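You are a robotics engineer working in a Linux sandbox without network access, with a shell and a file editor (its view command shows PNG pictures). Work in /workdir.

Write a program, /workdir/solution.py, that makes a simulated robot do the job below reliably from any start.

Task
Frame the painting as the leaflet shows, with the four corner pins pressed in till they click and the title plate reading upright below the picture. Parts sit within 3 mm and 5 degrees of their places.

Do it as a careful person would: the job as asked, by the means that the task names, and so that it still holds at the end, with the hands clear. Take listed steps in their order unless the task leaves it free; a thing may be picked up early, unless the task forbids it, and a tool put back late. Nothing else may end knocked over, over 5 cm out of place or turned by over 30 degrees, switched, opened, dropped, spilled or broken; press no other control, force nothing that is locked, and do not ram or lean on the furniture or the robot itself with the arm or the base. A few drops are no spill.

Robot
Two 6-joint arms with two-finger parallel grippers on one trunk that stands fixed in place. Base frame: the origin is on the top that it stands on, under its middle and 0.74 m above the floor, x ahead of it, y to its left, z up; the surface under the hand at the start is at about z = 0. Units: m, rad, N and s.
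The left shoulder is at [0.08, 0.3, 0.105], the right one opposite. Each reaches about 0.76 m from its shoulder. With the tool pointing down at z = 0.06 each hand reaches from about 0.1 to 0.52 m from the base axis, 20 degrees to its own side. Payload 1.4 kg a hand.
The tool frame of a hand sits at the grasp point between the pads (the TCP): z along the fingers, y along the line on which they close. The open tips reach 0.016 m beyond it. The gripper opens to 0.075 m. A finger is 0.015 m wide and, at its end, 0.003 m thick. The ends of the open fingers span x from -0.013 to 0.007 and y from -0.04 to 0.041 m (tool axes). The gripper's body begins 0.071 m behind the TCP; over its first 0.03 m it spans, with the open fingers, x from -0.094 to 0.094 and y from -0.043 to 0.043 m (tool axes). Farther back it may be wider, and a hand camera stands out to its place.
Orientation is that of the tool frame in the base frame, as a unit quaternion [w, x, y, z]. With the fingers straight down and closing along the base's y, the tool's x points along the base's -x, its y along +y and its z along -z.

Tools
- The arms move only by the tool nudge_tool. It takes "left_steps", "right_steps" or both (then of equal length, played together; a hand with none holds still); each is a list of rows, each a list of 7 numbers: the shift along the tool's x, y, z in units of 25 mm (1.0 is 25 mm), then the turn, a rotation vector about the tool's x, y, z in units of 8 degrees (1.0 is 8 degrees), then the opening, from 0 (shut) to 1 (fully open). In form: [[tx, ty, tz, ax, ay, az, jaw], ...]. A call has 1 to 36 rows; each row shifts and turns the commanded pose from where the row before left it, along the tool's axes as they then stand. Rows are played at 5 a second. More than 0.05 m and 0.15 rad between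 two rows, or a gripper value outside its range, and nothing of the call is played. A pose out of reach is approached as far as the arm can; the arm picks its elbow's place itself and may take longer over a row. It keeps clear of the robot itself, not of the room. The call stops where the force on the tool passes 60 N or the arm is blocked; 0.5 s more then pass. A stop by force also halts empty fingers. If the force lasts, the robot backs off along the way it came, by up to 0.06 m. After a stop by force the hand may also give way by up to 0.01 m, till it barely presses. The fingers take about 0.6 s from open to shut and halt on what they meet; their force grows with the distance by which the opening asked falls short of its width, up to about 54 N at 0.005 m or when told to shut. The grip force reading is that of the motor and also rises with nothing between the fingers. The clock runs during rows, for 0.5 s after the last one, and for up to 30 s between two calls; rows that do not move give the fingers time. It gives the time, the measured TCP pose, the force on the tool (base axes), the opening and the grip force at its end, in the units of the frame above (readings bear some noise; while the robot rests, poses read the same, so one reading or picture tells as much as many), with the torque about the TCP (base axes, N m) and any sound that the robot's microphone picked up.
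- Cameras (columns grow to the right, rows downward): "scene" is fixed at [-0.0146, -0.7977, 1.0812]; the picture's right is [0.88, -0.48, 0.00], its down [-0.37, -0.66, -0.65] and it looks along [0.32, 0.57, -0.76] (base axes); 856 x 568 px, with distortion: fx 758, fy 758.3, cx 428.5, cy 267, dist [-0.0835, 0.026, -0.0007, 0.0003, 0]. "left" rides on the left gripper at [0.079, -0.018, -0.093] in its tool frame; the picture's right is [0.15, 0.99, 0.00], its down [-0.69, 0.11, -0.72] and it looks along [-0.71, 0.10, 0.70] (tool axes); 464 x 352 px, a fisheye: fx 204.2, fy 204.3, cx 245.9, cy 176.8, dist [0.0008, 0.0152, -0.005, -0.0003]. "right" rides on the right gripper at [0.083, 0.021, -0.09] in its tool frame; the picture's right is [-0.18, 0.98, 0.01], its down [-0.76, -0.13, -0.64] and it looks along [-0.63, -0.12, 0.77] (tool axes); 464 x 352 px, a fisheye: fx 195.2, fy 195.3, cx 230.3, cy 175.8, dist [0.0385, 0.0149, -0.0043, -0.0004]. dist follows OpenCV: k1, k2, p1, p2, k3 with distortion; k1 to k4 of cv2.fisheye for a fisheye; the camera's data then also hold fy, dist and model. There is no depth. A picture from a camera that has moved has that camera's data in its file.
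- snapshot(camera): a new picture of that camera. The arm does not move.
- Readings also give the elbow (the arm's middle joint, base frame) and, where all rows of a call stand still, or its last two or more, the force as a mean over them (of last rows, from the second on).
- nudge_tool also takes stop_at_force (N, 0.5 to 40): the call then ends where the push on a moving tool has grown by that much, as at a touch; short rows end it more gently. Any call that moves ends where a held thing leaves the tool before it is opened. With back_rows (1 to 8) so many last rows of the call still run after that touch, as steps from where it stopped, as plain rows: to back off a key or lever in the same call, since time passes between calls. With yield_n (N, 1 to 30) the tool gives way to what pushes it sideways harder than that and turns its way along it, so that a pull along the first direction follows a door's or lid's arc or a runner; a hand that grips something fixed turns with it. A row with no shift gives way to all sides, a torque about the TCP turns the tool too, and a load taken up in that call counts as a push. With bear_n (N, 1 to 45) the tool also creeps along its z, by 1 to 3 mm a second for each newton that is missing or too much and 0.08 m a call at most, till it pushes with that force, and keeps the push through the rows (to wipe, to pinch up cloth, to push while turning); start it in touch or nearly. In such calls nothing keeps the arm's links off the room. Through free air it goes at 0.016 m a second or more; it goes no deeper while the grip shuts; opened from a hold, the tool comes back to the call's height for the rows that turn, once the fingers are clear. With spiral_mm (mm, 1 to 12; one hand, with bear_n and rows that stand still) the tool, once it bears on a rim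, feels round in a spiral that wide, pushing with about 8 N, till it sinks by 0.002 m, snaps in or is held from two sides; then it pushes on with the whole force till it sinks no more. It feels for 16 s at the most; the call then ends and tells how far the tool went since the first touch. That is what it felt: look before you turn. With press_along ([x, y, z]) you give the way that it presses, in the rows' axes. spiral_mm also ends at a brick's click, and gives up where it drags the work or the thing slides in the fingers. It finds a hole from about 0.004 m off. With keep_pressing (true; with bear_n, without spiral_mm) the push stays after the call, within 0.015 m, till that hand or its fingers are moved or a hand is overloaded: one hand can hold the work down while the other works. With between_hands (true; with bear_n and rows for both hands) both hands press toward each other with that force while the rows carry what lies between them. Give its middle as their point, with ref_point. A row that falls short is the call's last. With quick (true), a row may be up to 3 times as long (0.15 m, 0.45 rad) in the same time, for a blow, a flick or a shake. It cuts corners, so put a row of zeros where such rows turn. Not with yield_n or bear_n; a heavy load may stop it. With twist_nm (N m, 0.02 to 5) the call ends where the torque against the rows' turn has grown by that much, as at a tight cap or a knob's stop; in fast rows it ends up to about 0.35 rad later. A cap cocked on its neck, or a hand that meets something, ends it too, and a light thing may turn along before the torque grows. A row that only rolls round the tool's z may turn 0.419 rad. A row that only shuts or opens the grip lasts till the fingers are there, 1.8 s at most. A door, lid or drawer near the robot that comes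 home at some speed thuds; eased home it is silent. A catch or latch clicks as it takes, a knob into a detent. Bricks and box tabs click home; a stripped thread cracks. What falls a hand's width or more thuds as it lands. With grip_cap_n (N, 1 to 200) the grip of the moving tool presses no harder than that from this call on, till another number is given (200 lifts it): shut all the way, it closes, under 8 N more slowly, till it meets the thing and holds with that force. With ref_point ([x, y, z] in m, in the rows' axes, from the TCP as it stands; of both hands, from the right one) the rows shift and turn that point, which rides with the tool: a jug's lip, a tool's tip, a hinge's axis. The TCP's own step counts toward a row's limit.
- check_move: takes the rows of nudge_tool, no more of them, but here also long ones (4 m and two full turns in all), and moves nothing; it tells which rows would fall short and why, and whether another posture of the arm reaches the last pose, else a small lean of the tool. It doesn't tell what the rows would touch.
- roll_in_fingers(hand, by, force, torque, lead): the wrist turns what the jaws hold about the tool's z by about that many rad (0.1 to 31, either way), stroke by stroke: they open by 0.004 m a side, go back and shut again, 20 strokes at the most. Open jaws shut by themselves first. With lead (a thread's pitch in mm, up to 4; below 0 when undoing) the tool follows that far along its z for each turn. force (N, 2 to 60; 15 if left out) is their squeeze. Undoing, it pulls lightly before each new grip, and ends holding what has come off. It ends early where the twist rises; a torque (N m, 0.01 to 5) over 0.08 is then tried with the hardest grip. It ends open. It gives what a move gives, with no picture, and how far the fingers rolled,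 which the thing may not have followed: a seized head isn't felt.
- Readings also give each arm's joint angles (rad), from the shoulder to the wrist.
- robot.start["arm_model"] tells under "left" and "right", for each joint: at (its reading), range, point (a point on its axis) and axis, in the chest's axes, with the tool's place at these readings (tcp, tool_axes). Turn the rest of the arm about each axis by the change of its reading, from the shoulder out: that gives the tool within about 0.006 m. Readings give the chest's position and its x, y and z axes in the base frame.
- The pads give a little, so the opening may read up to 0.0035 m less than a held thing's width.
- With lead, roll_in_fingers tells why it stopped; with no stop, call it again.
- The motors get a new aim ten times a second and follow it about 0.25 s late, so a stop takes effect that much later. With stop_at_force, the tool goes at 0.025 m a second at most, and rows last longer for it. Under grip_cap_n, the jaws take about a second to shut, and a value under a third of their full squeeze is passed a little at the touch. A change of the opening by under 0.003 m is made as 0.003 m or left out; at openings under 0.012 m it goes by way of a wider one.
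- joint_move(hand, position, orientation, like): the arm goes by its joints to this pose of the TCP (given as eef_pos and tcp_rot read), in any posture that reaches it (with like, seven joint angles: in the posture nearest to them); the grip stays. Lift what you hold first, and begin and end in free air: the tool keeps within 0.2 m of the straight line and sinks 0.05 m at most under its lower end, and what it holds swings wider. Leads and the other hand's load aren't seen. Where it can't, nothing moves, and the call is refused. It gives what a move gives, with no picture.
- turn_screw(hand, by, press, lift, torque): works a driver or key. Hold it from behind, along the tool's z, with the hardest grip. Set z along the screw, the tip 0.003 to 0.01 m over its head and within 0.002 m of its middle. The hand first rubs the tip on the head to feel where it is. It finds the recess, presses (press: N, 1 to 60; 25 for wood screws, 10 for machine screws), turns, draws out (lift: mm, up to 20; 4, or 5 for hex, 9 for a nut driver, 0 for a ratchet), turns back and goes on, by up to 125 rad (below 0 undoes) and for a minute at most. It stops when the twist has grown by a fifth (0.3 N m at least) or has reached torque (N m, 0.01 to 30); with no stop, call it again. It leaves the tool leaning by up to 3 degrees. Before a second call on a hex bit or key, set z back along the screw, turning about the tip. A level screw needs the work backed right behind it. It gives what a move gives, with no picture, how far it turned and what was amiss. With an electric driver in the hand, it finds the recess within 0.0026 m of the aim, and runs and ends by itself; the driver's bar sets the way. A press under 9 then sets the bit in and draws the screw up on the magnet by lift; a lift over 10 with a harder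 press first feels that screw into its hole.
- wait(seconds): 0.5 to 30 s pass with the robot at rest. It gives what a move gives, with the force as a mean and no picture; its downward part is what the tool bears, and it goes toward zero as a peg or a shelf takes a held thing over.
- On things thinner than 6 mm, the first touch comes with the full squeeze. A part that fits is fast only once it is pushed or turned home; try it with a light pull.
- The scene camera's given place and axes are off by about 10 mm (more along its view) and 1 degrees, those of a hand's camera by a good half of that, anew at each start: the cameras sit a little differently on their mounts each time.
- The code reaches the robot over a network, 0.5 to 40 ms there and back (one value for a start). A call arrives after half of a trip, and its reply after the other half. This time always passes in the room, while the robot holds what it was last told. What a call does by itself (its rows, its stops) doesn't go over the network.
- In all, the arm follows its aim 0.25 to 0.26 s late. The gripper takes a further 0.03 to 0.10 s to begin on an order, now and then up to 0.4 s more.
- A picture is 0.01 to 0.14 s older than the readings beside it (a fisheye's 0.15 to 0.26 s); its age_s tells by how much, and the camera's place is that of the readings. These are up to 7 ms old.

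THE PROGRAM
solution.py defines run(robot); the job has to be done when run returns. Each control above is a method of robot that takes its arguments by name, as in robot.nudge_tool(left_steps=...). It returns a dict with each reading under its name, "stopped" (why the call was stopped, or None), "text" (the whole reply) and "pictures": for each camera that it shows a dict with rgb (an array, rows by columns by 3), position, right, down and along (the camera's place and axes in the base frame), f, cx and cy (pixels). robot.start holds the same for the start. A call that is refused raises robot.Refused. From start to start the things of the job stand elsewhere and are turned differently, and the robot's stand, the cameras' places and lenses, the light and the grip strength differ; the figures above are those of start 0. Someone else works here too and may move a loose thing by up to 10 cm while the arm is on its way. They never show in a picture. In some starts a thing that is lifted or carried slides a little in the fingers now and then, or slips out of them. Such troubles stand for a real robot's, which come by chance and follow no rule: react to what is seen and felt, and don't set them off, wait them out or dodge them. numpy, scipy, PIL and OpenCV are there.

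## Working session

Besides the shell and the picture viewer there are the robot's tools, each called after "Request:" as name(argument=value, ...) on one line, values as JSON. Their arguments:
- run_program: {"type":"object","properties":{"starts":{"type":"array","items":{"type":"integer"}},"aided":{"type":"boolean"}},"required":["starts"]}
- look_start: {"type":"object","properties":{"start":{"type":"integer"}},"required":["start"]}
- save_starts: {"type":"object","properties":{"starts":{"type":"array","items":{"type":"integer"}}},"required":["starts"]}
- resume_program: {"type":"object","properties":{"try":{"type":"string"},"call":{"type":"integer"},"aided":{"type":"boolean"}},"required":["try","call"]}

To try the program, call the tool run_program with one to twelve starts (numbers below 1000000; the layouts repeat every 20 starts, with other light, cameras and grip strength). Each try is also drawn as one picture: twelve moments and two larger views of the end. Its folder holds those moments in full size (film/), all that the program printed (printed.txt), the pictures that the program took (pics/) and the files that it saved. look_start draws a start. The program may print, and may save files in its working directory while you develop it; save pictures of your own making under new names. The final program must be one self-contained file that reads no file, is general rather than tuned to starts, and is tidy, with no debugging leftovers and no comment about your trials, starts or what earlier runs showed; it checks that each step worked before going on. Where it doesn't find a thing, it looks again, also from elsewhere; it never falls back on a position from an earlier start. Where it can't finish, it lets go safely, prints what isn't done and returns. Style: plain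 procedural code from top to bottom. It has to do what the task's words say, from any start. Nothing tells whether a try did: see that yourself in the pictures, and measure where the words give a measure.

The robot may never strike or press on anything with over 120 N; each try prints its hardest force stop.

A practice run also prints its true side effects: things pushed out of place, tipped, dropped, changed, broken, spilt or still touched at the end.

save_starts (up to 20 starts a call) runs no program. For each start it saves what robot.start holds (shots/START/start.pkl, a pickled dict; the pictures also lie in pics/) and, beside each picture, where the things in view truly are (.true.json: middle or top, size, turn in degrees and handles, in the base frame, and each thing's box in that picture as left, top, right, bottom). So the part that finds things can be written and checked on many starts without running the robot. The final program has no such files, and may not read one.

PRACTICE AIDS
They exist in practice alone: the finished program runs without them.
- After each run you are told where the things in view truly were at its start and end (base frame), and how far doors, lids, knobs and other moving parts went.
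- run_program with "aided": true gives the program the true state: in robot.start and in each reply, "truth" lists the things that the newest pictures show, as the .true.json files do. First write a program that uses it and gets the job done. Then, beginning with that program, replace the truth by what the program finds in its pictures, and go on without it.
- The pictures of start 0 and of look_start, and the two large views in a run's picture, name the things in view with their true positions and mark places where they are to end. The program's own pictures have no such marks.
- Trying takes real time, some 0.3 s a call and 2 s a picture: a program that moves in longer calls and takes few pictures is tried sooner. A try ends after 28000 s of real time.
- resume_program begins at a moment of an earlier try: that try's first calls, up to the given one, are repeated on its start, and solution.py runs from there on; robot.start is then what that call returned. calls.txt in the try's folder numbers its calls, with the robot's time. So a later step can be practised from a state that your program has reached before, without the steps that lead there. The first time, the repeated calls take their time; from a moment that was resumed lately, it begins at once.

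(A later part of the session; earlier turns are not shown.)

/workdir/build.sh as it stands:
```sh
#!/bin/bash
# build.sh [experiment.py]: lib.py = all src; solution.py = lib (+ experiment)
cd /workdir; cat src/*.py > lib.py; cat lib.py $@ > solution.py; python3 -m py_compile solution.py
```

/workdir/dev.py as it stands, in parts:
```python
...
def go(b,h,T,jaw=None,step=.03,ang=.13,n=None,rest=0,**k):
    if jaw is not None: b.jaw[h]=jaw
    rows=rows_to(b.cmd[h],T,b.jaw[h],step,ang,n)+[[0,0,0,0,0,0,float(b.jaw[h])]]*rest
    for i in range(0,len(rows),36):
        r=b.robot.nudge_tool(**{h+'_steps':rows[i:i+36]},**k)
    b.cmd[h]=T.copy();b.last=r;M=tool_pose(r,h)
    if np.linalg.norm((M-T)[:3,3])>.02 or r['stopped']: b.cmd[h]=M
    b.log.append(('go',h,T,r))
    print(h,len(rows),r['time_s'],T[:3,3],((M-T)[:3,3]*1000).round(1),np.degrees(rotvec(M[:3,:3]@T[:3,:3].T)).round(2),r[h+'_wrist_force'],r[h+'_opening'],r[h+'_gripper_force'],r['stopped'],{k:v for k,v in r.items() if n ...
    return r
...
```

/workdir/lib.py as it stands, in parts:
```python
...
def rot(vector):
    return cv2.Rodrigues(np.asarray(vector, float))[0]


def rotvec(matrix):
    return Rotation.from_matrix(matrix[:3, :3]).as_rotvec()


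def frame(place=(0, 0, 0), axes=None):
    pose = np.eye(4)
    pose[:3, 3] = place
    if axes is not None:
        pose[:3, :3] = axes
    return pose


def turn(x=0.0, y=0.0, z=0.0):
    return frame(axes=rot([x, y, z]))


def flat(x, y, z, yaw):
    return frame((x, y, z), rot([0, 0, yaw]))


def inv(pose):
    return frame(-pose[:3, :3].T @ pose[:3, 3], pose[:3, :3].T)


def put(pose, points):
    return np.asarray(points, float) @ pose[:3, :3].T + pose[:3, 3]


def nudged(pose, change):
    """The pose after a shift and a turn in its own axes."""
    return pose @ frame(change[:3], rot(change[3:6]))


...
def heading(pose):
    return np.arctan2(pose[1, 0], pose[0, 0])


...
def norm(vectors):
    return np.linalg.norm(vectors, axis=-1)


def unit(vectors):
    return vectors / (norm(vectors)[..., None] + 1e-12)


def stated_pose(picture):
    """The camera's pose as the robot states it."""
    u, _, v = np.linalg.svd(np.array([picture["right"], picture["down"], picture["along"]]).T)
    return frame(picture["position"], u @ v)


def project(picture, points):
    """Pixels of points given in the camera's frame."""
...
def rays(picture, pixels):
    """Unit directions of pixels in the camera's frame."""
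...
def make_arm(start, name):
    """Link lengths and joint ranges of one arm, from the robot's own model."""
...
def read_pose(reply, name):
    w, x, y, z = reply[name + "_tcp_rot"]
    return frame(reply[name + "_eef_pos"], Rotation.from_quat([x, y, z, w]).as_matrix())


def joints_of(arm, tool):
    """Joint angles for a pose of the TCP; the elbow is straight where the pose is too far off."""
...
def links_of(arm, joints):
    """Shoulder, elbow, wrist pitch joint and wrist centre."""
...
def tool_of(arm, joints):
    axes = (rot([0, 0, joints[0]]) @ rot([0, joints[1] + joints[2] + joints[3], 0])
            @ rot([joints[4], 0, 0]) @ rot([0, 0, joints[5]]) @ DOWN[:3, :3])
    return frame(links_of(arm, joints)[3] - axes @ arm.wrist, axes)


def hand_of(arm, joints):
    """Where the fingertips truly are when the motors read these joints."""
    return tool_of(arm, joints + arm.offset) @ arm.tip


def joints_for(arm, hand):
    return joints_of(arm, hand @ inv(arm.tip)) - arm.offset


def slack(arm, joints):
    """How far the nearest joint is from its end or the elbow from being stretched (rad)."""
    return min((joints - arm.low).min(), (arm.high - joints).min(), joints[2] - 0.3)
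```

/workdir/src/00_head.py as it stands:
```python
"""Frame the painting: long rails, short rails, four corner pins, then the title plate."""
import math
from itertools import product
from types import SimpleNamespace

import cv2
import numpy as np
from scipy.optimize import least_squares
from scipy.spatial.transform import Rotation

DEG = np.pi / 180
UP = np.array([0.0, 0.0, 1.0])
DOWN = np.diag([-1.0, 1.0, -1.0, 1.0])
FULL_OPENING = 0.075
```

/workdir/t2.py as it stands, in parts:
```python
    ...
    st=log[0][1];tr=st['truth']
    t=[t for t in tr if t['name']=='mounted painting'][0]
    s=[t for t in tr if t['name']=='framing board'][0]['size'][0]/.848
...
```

View /workdir/v/a.png

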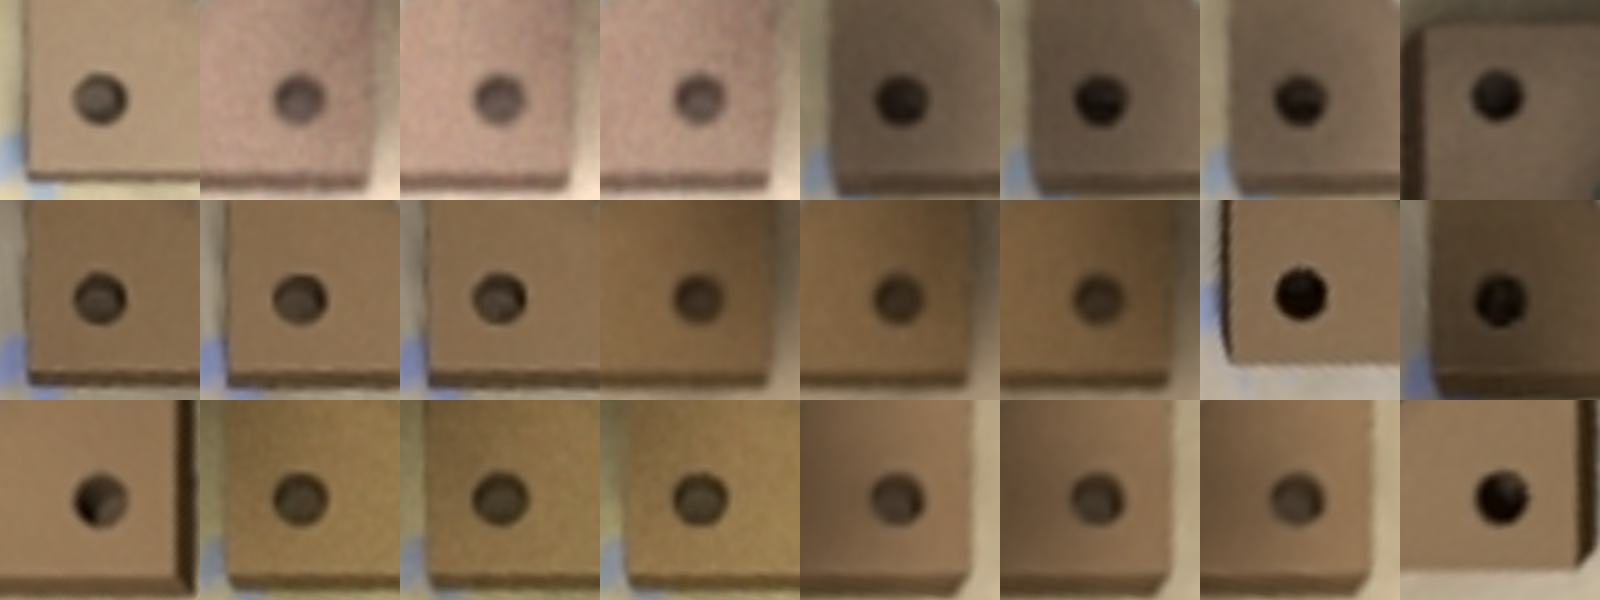

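```bash
cd /workdir
cat >> src/00_head.py <<'EOF'
# The kit's sizes at scale 1 (m); the scale is measured. Heights count from the top of the painting's mount.
CANVAS = np.array([0.119, 0.089])
CANVAS_TOP = 0.0038
MOUNT = np.array([0.142, 0.112])
CORNER = np.array([0.132, 0.102])
BOARD = np.array([0.438, 0.164])
BOARD_TOP, TABLE_TOP = -0.009, -0.013
HOLE_RADIUS = 0.0035
RAIL_WIDTH, RAIL_HEIGHT, OVERHANG = 0.024, 0.018, 0.028
SIGNS = [(-1, -1), (1, -1), (1, 1), (-1, 1)]


EOF
cat > src/20_room.py <<'EOF'
# ---------------------------------------------------------------- keeping clear of things

def block(pose, low, high):
    """An obstacle: a box between two corners given in the pose's frame."""
    low, high = np.array(low, float), np.array(high, float)
    return inv(pose @ frame((low + high) / 2)), (high - low) / 2


def distance_to(obstacle, points):
    over = np.abs(put(obstacle[0], points)) - obstacle[1]
    return norm(np.maximum(over, 0)) + np.minimum(over.max(-1), 0)


def gap(balls, obstacles):
    """The least room between balls (x, y, z, radius) and obstacles."""
    return min([(distance_to(o, balls[:, :3]) - balls[:, 3]).min() for o in obstacles], default=1.0)


def moved(pose, balls):
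    return np.c_[put(pose, balls[:, :3]), balls[:, 3]]


@lru_cache
def hand_balls(opening):
    """Fingers, gripper body and camera as balls in the hand's frame, whose origin lies between the fingertips."""
    balls = []
    for back, near, far, thick in FINGER_SECTIONS:
        for x, side in product(np.linspace(near - thick / 2, far + thick / 2, 4), (-1, 1)):
            balls.append([x, side * (opening + thick) / 2, -back, thick / 2])
    balls += [[x, y, -0.1, 0.014] for x in (0.0, -0.04, -0.078) for y in (-0.03, 0.0, 0.03)]
    balls += [[-0.041, 0, -back, 0.034] for back in (0.13, 0.17)]
    return np.array(balls)


def hand_shape(arm, opening):
    lens = arm.mount[:3, 3] - 0.012 * arm.mount[:3, 2]
    stalk = np.linspace(lens, [-0.041, 0, -0.13], 4)[1:3]
    return np.vstack([hand_balls(round(opening, 3)), np.r_[lens, 0.02], np.c_[stalk, [0.01, 0.01]]])


def link_balls(arm, joints):
    shoulder, elbow, pitch, wrist = links_of(arm, joints + arm.offset)
    motor = wrist + 0.045 * rot([0, 0, joints[0]]) @ rot([0, joints[1:4].sum(), 0])[:, 0]
    centres = np.vstack([np.linspace(shoulder, elbow, 6), np.linspace(elbow, pitch, 6)[1:], wrist, motor])
    return np.c_[centres, np.full(len(centres), 0.04)]


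def furniture(job):
    """What stands about and has to be given a wide berth: leaflet, wall, the robot's mast and the arms' feet."""
    leaflet = job.painting @ frame((0, 0.165, -0.013)) @ turn(x=-33 * DEG)
    things = [block(leaflet, (-0.225, 0, 0), (0.225, 0.2, 0.33)),
              block(flat(*job.painting[:3, 3], -np.pi / 2), (-2, 0.37, -1), (2, 1, 1)),
              block(frame(), (-0.2, -0.06, -0.1), (0.06, 0.06, 0.9))]
    return things + [block(frame(arm.base), (-0.05, -0.04, -0.2), (0.042, 0.04, 0.0)) for arm in job.arms]


def fixtures(job):
    """The painting and the two holder blocks on the board."""
    return [block(job.painting, np.multiply(low, job.scale), np.multiply(high, job.scale)) for low, high in FIXTURES]


def floors(job):
    return [block(job.painting, np.r_[-BOARD, -0.1] * job.scale, np.r_[BOARD, BOARD_TOP] * job.scale),
            block(job.painting, (-2, -2, -0.5), (2, 2, TABLE_TOP * job.scale))]


def clutter(job, but=None):
    """Fixtures and all parts that lie somewhere."""
    lying = [part for part in job.parts if part is not but and part.pose is not None and part.grip is None]
    return fixtures(job) + [block(part.pose, low * job.scale, high * job.scale)
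                            for part in lying for low, high in part.boxes]


def part_balls(job, part):
    """A part as balls in its own frame."""
    balls = []
    for low, high in part.boxes:
        radius = np.sort(high - low)[1] / 2
        inset = np.minimum(radius, (high - low) / 2)
        count = 2 + int(norm(high - low) / radius / 2)
        balls += [[*centre, radius] for centre in np.linspace(low + inset, high - inset, count)]
    return np.array(balls) * job.scale


def other(job, arm):
    return job.arms[arm is job.arms[0]]


def elbow_room(job, arm, joints, opening, load=None):
    """The room that the arm and its load have from the furniture and from the robot itself."""
    shape = hand_shape(arm, opening) if load is None else np.vstack([hand_shape(arm, opening), load])
    hand, links = moved(hand_of(arm, joints), shape), link_balls(arm, joints)
    mate = other(job, arm)
    theirs = np.vstack([link_balls(mate, mate.joints), moved(hand_now(mate), hand_shape(mate, mate.jaw)[::-3])])
    mine = np.vstack([hand, links[4:]])
    apart = [(cdist(a[:, :3], b[:, :3]) - a[:, 3, None] - b[:, 3]).min() for a, b in ((mine, theirs), (hand, links[:6]))]
    return min(gap(mine, furniture(job)), apart[0] - 0.015, apart[1])


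def load_of(job, arm):
    return None if arm.held is None else moved(arm.held.grip, part_balls(job, arm.held))


EOF
cat >> src/00_head.py <<'EOF'
FIXTURES = [((-0.142, -0.112, -0.02), (0.142, 0.112, 0.0)), ((-0.119, -0.089, -0.02), (0.119, 0.089, CANVAS_TOP))]
# A finger's sections: distance behind the tip, near and far edge along the hand's x, thickness.
FINGER_SECTIONS = [(0.0015, 0.0075, -0.0075, 0.003), (0.006, 0.008, -0.009, 0.005), (0.012, 0.009, -0.012, 0.007),
                   (0.02, 0.011, -0.017, 0.009), (0.032, 0.013, -0.027, 0.013), (0.048, 0.016, -0.045, 0.018),
                   (0.068, 0.02, -0.08, 0.024)]


EOF
cat > src/30_motion.py <<'EOF'
# ---------------------------------------------------------------- moving

class Trouble(Exception):
    """A step did not work out."""


def hand_now(arm):
    return hand_of(arm, arm.joints)


def take_readings(job, reply):
    for arm in job.arms:
        arm.joints = joints_of(arm, read_pose(reply, arm.name))
        arm.opening = reply[arm.name + "_opening"]
        arm.force = np.array(reply.get(arm.name + "_mean force", reply[arm.name + "_wrist_force"]))


def play(job, arm, path, jaw=None, **options):
    """Command a list of postures, one a row. Returns the robot's reply, with "cut" set if it ended early."""
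    arm.jaw = arm.jaw if jaw is None else min(max(jaw, 0.0), FULL_OPENING)
    rows = []
    for joints in path:
        goal = tool_of(arm, joints)
        shift, spin = (goal - arm.aim)[:3, 3], rotvec(inv(arm.aim) @ goal)
        count = 1 + int(max(norm(shift) / 0.045, norm(spin) / 0.14))
        for i in range(count):
            axes = arm.aim[:3, :3] @ rot(spin * i / count)
            rows.append(np.r_[shift @ axes / count / 0.025, spin / count / (8 * DEG), arm.jaw / FULL_OPENING].tolist())
        arm.aim = goal
    for first in range(0, len(rows), 36):
        reply = job.robot.nudge_tool(**{arm.name + "_steps": rows[first:first + 36]}, **options)
        take_readings(job, reply)
        reply["cut"] = bool(reply["stopped"]) or "out of reach" in reply["text"]
        if reply["cut"] or "bear_n" in options:
            arm.aim = tool_of(arm, arm.joints)
            break
    return reply


def aimed(arm):
    return joints_of(arm, arm.aim)


def set_jaw(job, arm, opening, **options):
    play(job, arm, [aimed(arm)] * 3, opening, **options)


def line(arm, start, goal, step=0.012):
    """Postures along a straight line between two poses of the hand."""
    spin = rotvec(inv(start) @ goal)
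    count = 1 + int(max(norm((goal - start)[:3, 3]), 0.15 * norm(spin)) / step)
    return [joints_for(arm, frame(start[:3, 3] * (1 - t) + goal[:3, 3] * t, start[:3, :3] @ rot(spin * t)))
            for t in np.linspace(0, 1, count + 1)[1:]]


def swing(arm, start, goal, arch):
    """Postures eased from one to another, with the shoulder lifting the hand by an arch on the way."""
    a, b = tool_of(arm, start), tool_of(arm, goal)
    turning = max(norm(rotvec(inv(a) @ b)), np.abs(goal - start).max(), 2 * arch)
    count = 2 + int(max(norm((a - b)[:3, 3]) / 0.028, turning / 0.09))
    t = (1 - np.cos(np.linspace(0, np.pi, count + 1)[1:, None])) / 2
    path = start + (goal - start) * t
    path[:, 1] -= arch * 2 * np.sqrt(t * (1 - t))[:, 0]
    return list(np.clip(path, arm.low, arm.high))


def is_free(job, arm, path):
    """Whether a path keeps a safe distance from everything, or at least as much as its ends do."""
    load, things = load_of(job, arm), clutter(job) + floors(job)
    opening = max(arm.jaw, arm.opening)
    shape = hand_shape(arm, opening) if load is None else np.vstack([hand_shape(arm, opening), load])
    room = np.array([[gap(moved(hand_of(arm, joints), shape), things), elbow_room(job, arm, joints, opening, load)]
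                     for joints in path])
    return (room >= np.minimum(np.minimum(room[0], room[-1]) - 0.002, 0.025)).all()


def posture(arm, bearing, radius, height, lean=0.0, roll=0.0):
    """Joints that put the fingertips at a bearing and radius from the arm's foot, leaning outward."""
    return joints_for(arm, flat(*arm.base[:2], height, bearing) @ frame((radius, 0, 0)) @ turn(y=-lean) @ turn(z=roll) @ DOWN)


def travel(job, arm, goal, jaw=None):
    """Go to a posture through free air."""
    start = aimed(arm)
    middle = (start + goal) / 2
    routes = [([], arch) for arch in (0.0, 0.1, 0.2, 0.35)]
    routes += [([posture(arm, middle[0], radius, 0.2, 0.35, roll)], arch)
               for radius in (0.4, 0.3) for roll in (middle[5], start[5], goal[5]) for arch in (0.0, 0.15)]
    for vias, arch in routes:
        stops = [start, *vias, goal]
        path = [joints for a, b in zip(stops, stops[1:]) for joints in swing(arm, a, b, arch)]
        if is_free(job, arm, [start] + path):
            if play(job, arm, path + [goal], jaw)["cut"]:
                raise Trouble(f"the {arm.name} arm was held up")
            return
    raise Trouble(f"the {arm.name} arm has no free way")


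def park(job, arm):
    goal = posture(arm, arm.side * 25 * DEG, 0.23, 0.16)
    if np.abs(goal - arm.joints).max() > 0.05:
        travel(job, arm, goal)


EOF
cat > src/40_vision.py <<'EOF'
# ---------------------------------------------------------------- pictures

def make_view(job, name, picture):
    """A picture with the best known pose of its camera."""
    arm = next((arm for arm in job.arms if arm.name == name), None)
    rgb = picture["rgb"].astype(np.float32)
    view = SimpleNamespace(picture=picture, rgb=rgb, log=np.log(rgb + 10), arm=arm, clear=np.ones(rgb.shape[:2], np.uint8))
    if arm is None:
        view.pose = stated_pose(picture) @ job.scene_fix
        hiding = np.vstack([np.vstack([link_balls(a, a.joints), moved(hand_now(a), hand_shape(a, a.jaw))]) for a in job.arms])
        for ball in moved(inv(view.pose), hiding):
            cv2.circle(view.clear, project(picture, ball[:3]).astype(int), int(1.2 * ball[3] / ball[2] * picture["f"]) + 2, 0, -1)
    else:
        view.joints, view.opening = arm.joints, arm.opening
        view.pose = hand_now(arm) @ arm.mount
        view.clear = hand_mask(arm, picture, arm.opening)
    view.clear[:2] = view.clear[-2:] = view.clear[:, :2] = view.clear[:, -2:] = 0
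    return view


def hand_mask(arm, picture, opening):
    """The part of a hand camera's picture that neither the lens's rim nor the gripper hides."""
    height, width = picture["rgb"].shape[:2]
    clear = cv2.circle(np.zeros((height, width), np.uint8), (int(picture["cx"]), int(picture["cy"])), width // 2 - 10, 1, -1)
    solids = [list(product((0.02, -0.09), (-0.065, 0, 0.065), (-0.078, -0.13)))]
    for side, pair in product((-1, 1), zip([(0.0, *FINGER_SECTIONS[0][1:])] + FINGER_SECTIONS, FINGER_SECTIONS + [(0.08, *FINGER_SECTIONS[-1][1:])])):
        solids.append([(x, side * (opening / 2 + y), -back) for back, near, far, thick in pair for x in (near, far) for y in (0, thick)])
    for solid in solids:
        outline = cv2.convexHull(np.int32(project(picture, put(inv(arm.mount), solid)) * 16))
        cv2.fillConvexPoly(clear, outline, 0, shift=4)
    return cv2.erode(clear, np.ones((3, 3)))


def look(job, name):
    return make_view(job, name, job.robot.snapshot(camera=name)["pictures"][name])


def pixels(view, points):
    return project(view.picture, put(inv(view.pose), points))


def sample(image, at):
    at = np.float32(at)
    shape = at.shape[:-1]
    if at.size == 0:
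        return np.zeros(shape + image.shape[2:], image.dtype)
    return cv2.remap(image, at.reshape(-1, shape[-1] if shape else 1, 2), None, cv2.INTER_LINEAR).reshape(shape + image.shape[2:])


def in_sight(view, points):
    return sample(view.clear, pixels(view, points)) > 0


def on_plane(view, at, pose):
    """Where the rays through pixels meet the pose's x-y plane, in that pose's frame."""
    camera = inv(pose) @ view.pose
    way = rays(view.picture, at) @ camera[:3, :3].T
    return camera[:3, 3] - way * (camera[2, 3] / np.minimum(way[..., 2:], -1e-3))


def grid(half, cell):
    """Points of a flat grid round the origin; x runs along the columns, y along the rows."""
    x, y = np.meshgrid(*[np.arange(-round(h / cell), round(h / cell) + 1) * cell for h in half])
    return np.stack([x, y, 0 * x], -1)


def blur(image, sigma):
    return cv2.GaussianBlur(np.float32(image), (0, 0), sigma)


def hues(log):
    """Redness and yellowness, which shadows leave nearly alone."""
    return np.stack([log[..., 0] - log[..., 1], log[..., 1] - log[..., 2]], -1)


def solve(residuals, count, steps=6):
    """Robust Gauss-Newton. residuals(x) gives (measured, prior) terms in units of their expected error."""
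    x = np.zeros(count)
    for i in range(steps):
        measured, prior = residuals(x)
        both = np.r_[measured, prior]
        slope = np.stack([np.concatenate(residuals(x + 1e-6 * e)) - both for e in np.eye(count)], 1) / 1e-6
        spread = max(1.5, 1.5 * np.median(np.abs(measured))) if len(measured) and i < steps - 2 else 1.5
        weight = np.r_[1 / (1 + (measured / spread) ** 2), np.ones(len(prior))]
        normal = slope.T @ (slope * weight[:, None])
        x = x - np.linalg.solve(normal, slope.T @ (both * weight))
    return x, normal


# ---------------------------------------------------------------- fitting outlines
# An outline is an array of rows: point, direction along the edge, direction across it and the kind of edge.

ANY_STEP, REDDER, BRIGHTER, GOLD_LINE, LESS_GOLD = range(5)


def edge(a, b, across, kind, spacing=0.004):
    a, b = np.array(a, float), np.array(b, float)
    count = max(2, int(norm(b - a) / spacing))
    points = a + (b - a) * (np.arange(count)[:, None] + 0.5) / count
    return np.c_[points, np.tile(np.r_[unit(b - a), across, kind], (count, 1))]


def rim(centre, radius, kind=BRIGHTER, count=16):
    angle = np.arange(count) * 2 * np.pi / count
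    out = np.c_[np.cos(angle), np.sin(angle), 0 * angle]
    return np.c_[centre + radius * out, np.cross(UP, out), out, np.full(count, kind)]


def trace(view, pose, outline, reach):
    """Search the picture across each edge point. Returns points, normals, pixels found and how many were in sight."""
    outline = outline[in_sight(view, put(pose, outline[:, :3]))]
    points, kind = outline[:, :3], outline[:, 9]
    at = pixels(view, put(pose, points))
    along = unit(pixels(view, put(pose, points + 1e-4 * outline[:, 3:6])) - at)
    normal = along[:, ::-1] * [1, -1]
    normal *= np.sign(((pixels(view, put(pose, points + 1e-4 * outline[:, 6:9])) - at) * normal).sum(1))[:, None]
    offsets = np.arange(-reach - 1.5, reach + 1.6, 0.5)
    strip = at[:, None] + offsets[:, None] * normal[:, None]
    rgb = np.mean([sample(view.rgb, strip + k * along[:, None]) for k in (-1, 0, 1)], axis=0)
    log = np.log(rgb + 10)
    red, yellow = np.moveaxis(hues(log), -1, 0)
    rise = (rgb[:, 3:-1] - rgb[:, 1:-3]) / (rgb.mean(1, keepdims=True) + 10)
    gold = log[..., 1] - 0.5 * log[..., 2]
    strength = np.select([kind[:, None] == k for k in range(5)], [
        norm(rise) / np.sqrt(3), 2 * (red[:, 4:] - red[:, :-4]), rise.mean(-1),
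        gold[:, 2:-2] - (gold[:, 4:] + gold[:, :-4]) / 2, (yellow[:, :-4] - yellow[:, 4:]) / 2])
    best = (strength[:, 1:-1] * (1 - 0.4 * (offsets[3:-3] / reach) ** 2)).argmax(1) + 1 if len(at) else np.zeros(0, int)
    before, peak, after = (strength[np.arange(len(at)), best + k] for k in (-1, 0, 1))
    found = at + normal * (offsets[best + 2] + 0.25 * (after - before) / np.maximum(2 * peak - before - after, 1e-6))[:, None]
    good = (peak > 0.03) & (peak >= before) & (peak >= after) & (sample(view.clear, found) > 0)
    return points[good], normal[good], found[good], len(at)


def fit(views, pose, outline_for, leeway, reaches=(5, 3, 2)):
    """Fit a thing's pose to its edges in the views. leeway is the expected error of each of its six freedoms.

    Returns the pose and the share of the outline in sight that was found where it should be.
    """
    first = pose
    for reach in reaches:
        traces = [trace(view, pose, outline_for(put(inv(pose), view.pose[:3, 3])), reach) for view in views]

        def residuals(change):
            tried = nudged(pose, change)
            off = inv(first) @ tried
            misses = [((pixels(view, put(tried, points)) - found) * normal).sum(1)
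                      for view, (points, normal, found, _) in zip(views, traces)]
            return np.concatenate(misses) / (0.15 * reach), np.r_[off[:3, 3], cv2.Rodrigues(off[:3, :3] @ rot([0, 0, 1e-3]))[0].ravel() - [0, 0, 1e-3]] / leeway

        change, _ = solve(residuals, 6)
        misses = np.abs(residuals(change)[0]) * 0.15 * reach
        pose = nudged(pose, change)
    return pose, (misses < 0.8).sum() / max(20, sum(t[3] for t in traces))


EOF
cat > src/50_painting.py <<'EOF'
# ---------------------------------------------------------------- the painting as a landmark

TEXEL = 0.0005


def canvas_outline(scale, kind):
    """The raised canvas against its mount and, for an exact fit, the mount's four holes."""
    def outline_for(eye):
        rows = []
        for a, b in zip(SIGNS, SIGNS[1:] + SIGNS[:1]):
            out = np.r_[np.add(a, b) / 2, 0]
            a, b = np.r_[a * CANVAS, 0] * scale, np.r_[b * CANVAS, 0] * scale
            top = UP * CANVAS_TOP * scale * ((eye - a) @ out < 0)
            rows.append(edge(a + top, b + top, out, kind))
        if kind == ANY_STEP:
            rows += [rim(np.r_[sign * CORNER, 0] * scale, HOLE_RADIUS * scale, count=24) for sign in SIGNS]
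        return np.vstack(rows)
    return outline_for


def spot_painting(view, guess, scale, span, turns):
    """Search round a guess for sky over grass inside a brown border. Returns the pose and the likeness."""
    cell = 0.004
    x, y, _ = np.moveaxis(grid(MOUNT * scale + 0.012, cell) / scale, -1, 0)
    pattern = np.zeros(x.shape + (2,), np.float32) + np.float32([0.12, 0.3])
    pattern[(abs(x) < MOUNT[0]) & (abs(y) < MOUNT[1])] = (0.3, 0.3)
    inside = (abs(x) < CANVAS[0]) & (abs(y) < CANVAS[1])
    pattern[inside] = (-0.1, -0.12)
    pattern[inside & (y < -0.018)] = (-0.15, 0.7)
    weights = np.float32([1, 0.4])
    places, best = grid(MOUNT * scale + 0.012 + span, cell), (-1.0, guess)
    for angle in turns:
        plane = guess @ turn(z=angle)
        seen = sample(hues(blur(view.log, 1)), pixels(view, put(plane, places)))
        _, score, _, (column, row) = cv2.minMaxLoc(cv2.matchTemplate(seen * weights, pattern * weights, cv2.TM_CCOEFF_NORMED))
        if score > best[0]:
            best = score, plane @ frame(places[row + x.shape[0] // 2, column + x.shape[1] // 2])
    return best[1], best[0]


def painting_by_edges(job, view, guess):
    """The painting's pose as one view has it, or None."""
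    leeway = np.r_[[0.02] * 3, [4 * DEG] * 3]
    pose, _ = fit([view], guess, canvas_outline(job.scale, REDDER), leeway, (14, 9, 5, 3))
    pose, share = fit([view], pose, canvas_outline(job.scale, ANY_STEP), leeway, (2, 1.5))
    return pose if share > 0.6 else None


def find_painting(job):
    """Find the painting roughly with the scene camera, or failing that with the hands' cameras."""
    for name in ("scene", "left", "right", "scene"):
        view = look(job, name)
        pose, likeness = spot_painting(view, flat(0.38, 0, 0.01, -np.pi / 2), job.scale, np.array([0.45, 0.2]), np.arange(-30, 31, 3) * DEG)
        pose = painting_by_edges(job, view, pose) if likeness > 0.35 else None
        if pose is not None:
            middle = put(frame((0, 0, 0.01)), on_plane(view, pixels(view, pose[:3, 3]), frame((0, 0, 0.01))))
            job.painting = flat(*middle, heading(pose))
            return
        for arm in job.arms:
            park(job, arm)
    raise Trouble("the painting was not found")


def detail(grey):
    """Fine structure with shading and exposure taken out, as bytes."""
    band = blur(grey, 0.7) - blur(grey, 4)
    return np.uint8(np.clip(128 + 45 * band / np.sqrt(blur(band * band, 6) + 0.02 ** 2), 0, 255))


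def grey(view):
    return view.log @ np.float32([0.5, 0.4, 0.1])


def learn_canvas(job, views):
    """Merge views whose poses are known into a picture of the canvas, and pick spots on it to track."""
    places = grid(CANVAS, TEXEL) + UP * CANVAS_TOP
    points = put(job.painting, places * job.scale)
    total, weights = 0.0, 1e-12
    for view in views:
        at = pixels(view, points)
        clear = sample(blur(cv2.erode(view.clear, np.ones((25, 25)), borderValue=0), 4), at)
        weight = clear * ((view.pose[2, 3] - points[..., 2]) / norm(points - view.pose[:3, 3]) ** 2) ** 4
        total, weights = total + weight * sample(grey(view), at), weights + weight
    job.canvas = np.float32(total / weights)
    inner = np.uint8((np.abs(places[..., :2]) < CANVAS - 0.007).all(-1))
    spots = cv2.goodFeaturesToTrack(blur(job.canvas, 1), 450, 0.002, 9, mask=inner, blockSize=11)[:, 0].astype(int)
    job.spots = places[spots[:, 1], spots[:, 0]]


def follow_spots(job, view, levels):
    """Find the canvas's spots in a view, starting from where its pose puts them. Returns points and pixels."""
    height, width = view.clear.shape
    coarse = np.stack(np.meshgrid(np.arange(0.5, width, 2), np.arange(0.5, height, 2)), -1)
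    place = on_plane(view, coarse, job.painting @ frame(UP * CANVAS_TOP * job.scale))[..., :2] / job.scale
    texel = cv2.resize(np.float32((place + CANVAS) / TEXEL), (2 * width, 2 * height))
    drawn = cv2.resize(cv2.remap(job.canvas, texel, None, cv2.INTER_LINEAR, borderMode=cv2.BORDER_REPLICATE), (width, height), interpolation=cv2.INTER_AREA)
    shown = view.clear * np.uint8((np.abs(cv2.resize(place, (width, height))) < CANVAS - 0.002).all(-1))
    pair = [detail(np.where(shown, image, blur(image * shown, 5) / (blur(shown, 5) + 1e-6))) for image in (drawn, grey(view))]
    points = put(job.painting, job.spots * job.scale)
    points = points[sample(cv2.erode(shown, np.ones((7, 7))), pixels(view, points)) > 0]
    if len(points) == 0:
        return points, np.zeros((0, 2))
    found, status, error = cv2.calcOpticalFlowPyrLK(*pair, np.float32(pixels(view, points))[:, None], None, winSize=(11, 11), maxLevel=levels)
    good = (status.ravel() > 0) & (error.ravel() < 20)
    return points[good], found[good, 0]


def anchor(job, view):
    """Correct a view's pose by the canvas in it. Tells whether enough of the canvas was seen."""
    first = view.pose
    pivot = frame() if view.arm is None else inv(view.arm.mount)
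    for levels in (2, 0):
        points, found = follow_spots(job, view, levels)

        def residuals(change):
            camera = nudged(first @ pivot, change) @ inv(pivot)
            return (project(view.picture, put(inv(camera), points)) - found).ravel() / 0.3, change / np.r_[[0.0015] * 3, [0.3 * DEG] * 3]

        change, _ = solve(residuals, 6)
        view.agree = (norm(residuals(change)[0].reshape(-1, 2)) < 1.5).sum()
        if view.agree < 25:
            view.pose = first
            return False
        view.pose = nudged(first @ pivot, change) @ inv(pivot)
    return True


EOF
cat > src/55_calibrate.py <<'EOF'
# ---------------------------------------------------------------- getting to know the arms

TIP_CORNER = np.array([0.0065, 0.0013, -0.0005])


def study_postures(job, arm, picture, count):
    """Postures, as unlike each other as may be, from which the hand's camera sees most of the canvas."""
    rng = np.random.default_rng(0)
    border = put(job.painting, canvas_outline(job.scale, REDDER)(UP)[:, :3])
    blank = SimpleNamespace(picture=picture, clear=cv2.erode(hand_mask(arm, picture, FULL_OPENING), np.ones((21, 21)), borderValue=0))
    options = []
    for _ in range(2500):
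        place = job.painting[:3, 3] + rng.uniform([-0.15, -0.35, 0.08], [0.1, 0.35, 0.17])
        bearing = math.atan2(*(place - arm.base)[1::-1])
        lean, side, roll = rng.uniform([-0.15, -0.5, -1.6], [0.6, 0.5, 1.6])
        hand = flat(*place, bearing) @ turn(y=-lean) @ turn(x=side) @ turn(z=roll) @ DOWN
        joints = joints_for(arm, hand)
        if slack(arm, joints) > 0.08:
            blank.pose = hand @ arm.mount
            options.append((in_sight(blank, border).mean() - 1.5 * norm(blank.pose[:3, 3] - job.painting[:3, 3]), joints))
    options.sort(key=lambda option: -option[0])
    options = np.array([joints for _, joints in options[:70] if elbow_room(job, arm, joints, FULL_OPENING) > 0.04])
    chosen = [options[0]]
    while len(chosen) < count:
        chosen.append(options[cdist(options * [2, 2, 1, 2, 2, 1], np.multiply(chosen, [2, 2, 1, 2, 2, 1])).min(1).argmax()])
    return sorted(chosen, key=lambda joints: joints[5])


def fit_arms(job, views):
    """Fit joint offsets, camera mounts and the painting's place and scale to what the views saw of the painting."""
    seen = [inv(job.painting) @ view.pose for view in views]

    def unpack(x):
        return flat(*(job.painting[:3, 3] + x[:3]), heading(job.painting) + x[3]), job.scale + x[4], dict(left=x[5:17], right=x[17:])

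    def camera(painting, scale, local):
        return painting @ frame(local[:3, 3] * scale / job.scale, local[:3, :3])

    def residuals(x):
        painting, scale, own = unpack(x)
        misses = []
        for view, local in zip(views, seen):
            arm = view.arm
            reckoned = nudged(tool_of(arm, view.joints + own[arm.name][:6]) @ arm.stated_mount, own[arm.name][6:])
            off = inv(reckoned) @ camera(painting, scale, local)
            misses.append(np.r_[off[:3, 3] / 0.001, rotvec(off) / (0.25 * DEG)])
        leeway = np.r_[np.array([1, 1, 1, 3, 2, 3]) * DEG, [0.005] * 3, [0.6 * DEG] * 3]
        return np.concatenate(misses), np.r_[(painting[2, 3] - 0.008) / 0.008, (scale - 0.97) / 0.03, x[5:] / np.tile(leeway, 2)]

    x, _ = solve(residuals, 29, 8)
    job.misfit = residuals(x)[0].reshape(-1, 6)
    painting, scale, own = unpack(x)
    for view, local in zip(views, seen):
        view.pose = camera(painting, scale, local)
    job.painting, job.scale = painting, scale
    for arm in job.arms:
        arm.offset = own[arm.name][:6]
        arm.mount = inv(arm.tip) @ nudged(arm.stated_mount, own[arm.name][6:])


def fingertip_pixel(arm, picture, image, corner):
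    """The pixel of a dark finger's very end, looked for round the point of the hand where it should be."""
    cell = 0.0002
    plane = frame(corner, np.array([[0, 1, 0], [0.7071, 0, 0.7071], [0.7071, 0, -0.7071]]).T)
    places = put(inv(arm.mount) @ plane, grid((0.012, 0.014), cell))
    patch = blur(sample(image, project(picture, places)), 1)
    _, labels = cv2.connectedComponents(np.uint8(patch < (np.percentile(patch, 5) + np.median(patch[-30:])) / 2))
    rows, columns = np.nonzero(labels == np.bincount(labels[:20][labels[:20] > 0], minlength=2).argmax())
    return project(picture, places[rows.max(), columns[rows > rows.max() - 8]].mean(0))


def find_fingertips(arm, views):
    """Move the hand's frame to where its own camera sees the open fingertips."""
    picture = views[0].picture
    image = np.percentile([view.rgb.max(-1) for view in views], 70, axis=0).astype(np.float32)
    corners = np.array([(TIP_CORNER + [0, views[0].opening / 2, 0]) * [1, side, 1] for side in (-1, 1)])
    for _ in range(2):
        found = [fingertip_pixel(arm, picture, image, corner) for corner in corners]

        def residuals(change):
            seen = project(picture, put(inv(arm.mount) @ nudged(frame(), change), corners))
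            return np.zeros(0), np.r_[(seen - found).ravel() / 0.3, change / np.r_[[0.005] * 3, 1e-4, 1e-4, 0.5 * DEG]]

        shift = nudged(frame(), solve(residuals, 6)[0])
        arm.tip, arm.mount = arm.tip @ shift, inv(shift) @ arm.mount


def calibrate(job):
    """Look at the painting from many postures to learn where the hands and their cameras truly are."""
    views = []
    for arm in job.arms:
        park(job, other(job, arm))
        for joints in study_postures(job, arm, job.robot.start["pictures"][arm.name], 10):
            travel(job, arm, joints, FULL_OPENING)
            view = look(job, arm.name)
            guess, _ = spot_painting(view, job.painting, job.scale, 0.06, np.arange(-10, 11, 2) * DEG)
            pose = painting_by_edges(job, view, guess)
            if pose is not None:
                view.pose = job.painting @ inv(pose) @ view.pose
                views.append(view)
                fit_arms(job, views)
        own = [view for view in views if view.arm is arm]
        if len(own) < 4:
            raise Trouble(f"the {arm.name} camera could not make out the painting")
    for _ in range(2):
        learn_canvas(job, views)
        for view in views:
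            anchor(job, view)
    learn_canvas(job, views)
    fit_arms(job, views)
    for arm in job.arms:
        find_fingertips(arm, [view for view in views if view.arm is arm])
    return views


def make_job(robot):
    job = SimpleNamespace(robot=robot, arms=[make_arm(robot.start, name) for name in ("left", "right")], parts=[],
                          painting=flat(0.38, 0, 0.01, -np.pi / 2), scale=0.97, scene_fix=frame())
    take_readings(job, robot.start)
    for arm in job.arms:
        arm.stated_mount = inv(arm.aim) @ stated_pose(robot.start["pictures"][arm.name])
        arm.mount = inv(arm.tip) @ arm.stated_mount
    return job


EOF
sed -i 's/^from itertools import product/from functools import lru_cache\nfrom itertools import product/; s/^from scipy.optimize import least_squares/from scipy.spatial.distance import cdist/' src/00_head.py
./build.sh; cat > t8.py <<'EOF'
from lib import *
import pickle,sys,glob,json,time
np.set_printoptions(precision=1,suppress=True,linewidth=200)
for f in sorted(glob.glob('shots/*/start.pkl'),key=lambda f:int(f.split('/')[1])):
    st=pickle.load(open(f,'rb'));n=[]
    robot=SimpleNamespace(start=st,snapshot=lambda camera:(n.append(camera),st)[1])
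    job=make_job(robot);t=time.time()
    import lib;lib.park=lambda *a:0
    try: find_painting(job)
    except Trouble as e: print(e)
    tr=[t for t in json.load(open(f.replace('start.pkl','pics/000_scene.true.json')))['things'] if t['name']=='mounted painting'][0]
    print(f.split('/')[1],len(n),(job.painting[:2,3]-tr['centre'][:2])*1e3,round(heading(job.painting)/DEG-tr['yaw'],1),end=' | ')
    if f.split('/')[1] in('0','15'):
        for h in('left','right'):
            p=st['pictures'][h];m=np.uint8(cv2.blur(p['rgb'].max(2),(3,3))>14);c=max(cv2.findContours(m,0,1)[0],key=len)[:,0];c=c[(c[:,0]>0)&(c[:,0]<463)&(c[:,1]>0)&(c[:,1]<351)]
            print('rim',np.percentile(norm(c-[p['cx'],p['cy']]),[20,50,90]),p['f'])
t=time.time();print(np.array(study_postures(job,job.arms[0],st['pictures']['left'],10))/DEG,time.time()-t)
EOF
time python3 t8.py
```

```text
0 1 [37.3 15. ] -0.7 | rim [232.3 232.7 233.3] 204.2
rim [233.2 233.9 234.7] 195.2
1 1 [  5.3 -38. ] -0.8 | 2 1 [-15.6  -7.5] -0.4 | 3 2 [ -5.9 -28.3] -4.1 | 4 1 [-9.4  6.5] 0.8 | 5 1 [ 5.7 -4.7] -0.9 | 6 1 [ 1.4 -7.3] -0.0 | 7 1 [-12.8 -21.9] 0.5 | 8 1 [10.4 21.5] 0.3 | 9 1 [ 12.4 -25.4] 0.0 | 10 1 [ 5.1 18.4] -0.1 | 11 1 [ 16.9 -25.5] -0.6 | 12 1 [ 20.7 -13.5] -0.1 | 13 1 [-17.6 -20.5] 0.8 | 14 1 [33.2 10. ] 1.3 | 15 1 [-5.2 -9.2] -1.3 | rim [232.7 233.3 234. ] 204.1
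rim [232.6 232.9 233.3] 201.4
16 1 [ -5.9 -27.1] -1.8 | 17 1 [ 7.7 -1.1] -0.5 | 18 1 [  8.1 -13.6] -0.7 | 19 1 [13.9 37.1] 0.6 | 20 1 [ -5.5 -36.2] 0.1 | 21 1 [ 44.  -21.1] -0.0 | 22 1 [  7.4 -17.2] -0.7 | 23 2 [-15.4 -18.7] -4.5 | 25 1 [ -7.3 -12.8] -0.6 | 26 1 [ 11.  -14.4] -0.7 | 28 1 [11.4  2.2] -0.2 | 29 1 [  6.3 -54.7] 3.1 | 30 1 [ 5.5 13.5] 0.9 | 31 1 [ 31.8 -36.1] -0.3 | 32 1 [-26.7  22. ] 9.0 | 33 1 [-16.4  -8.9] -0.2 | 34 1 [ 2.  -7.2] 1.6 | 35 1 [-15.   7.] -0.9 | 36 1 [-2.6 10.3] -0.5 | 38 1 [-26.9  21. ] -1.1 | 39 1 [-18.5  -0.6] -0.2 | 40 1 [14.7  9.5] -0.3 | 1000 1 [ -7.2 -46. ] 4.3 | 1019 1 [ 17.6 -14.9] -0.9 | [[ -32.   -14.   108.1 -122.7  -29.8  -91.9]
 [ -61.7    1.1   75.7  -96.3   -0.   -57.6]
 [ -21.6   20.4   55.4  -92.7  -30.7  -57.5]
 [ -65.9   24.9   70.9 -110.4   27.8  -42. ]
 [ -45.9    2.6   94.7 -129.5  -16.7  -13.1]
 [ -69.6   -0.3   90.9 -122.5   11.2    3.7]
 [ -11.5  -13.   113.2 -125.5  -30.5    9.9]
 [ -46.2   43.4   37.5  -85.5  -24.2   17.9]
 [ -30.2   11.4   72.2  -94.6  -20.9   69.7]
 [ -60.6   25.3   56.2 -114.9   14.8   76.2]] 0.2607607841491699
real	0m8.756s
user	0m8.404s
sys	0m0.493s
```

```bash
cd /workdir && cat build.sh && wc -l src/* && ls ex runs
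```

```text
#!/bin/bash
# build.sh [experiment.py]: lib.py = all src; solution.py = lib (+ experiment)
cd /workdir; cat src/*.py > lib.py; cat lib.py $@ > solution.py; python3 -m py_compile solution.py
   36 src/00_head.py
  168 src/10_geometry.py
  103 src/20_room.py
  104 src/30_motion.py
  155 src/40_vision.py
  127 src/50_painting.py
  125 src/55_calibrate.py
  818 total
ex:
fine.py

runs:
002_start8
003_start8
004_start2
004_start6
004_start8
005_start8
007_start8
008_start2
```

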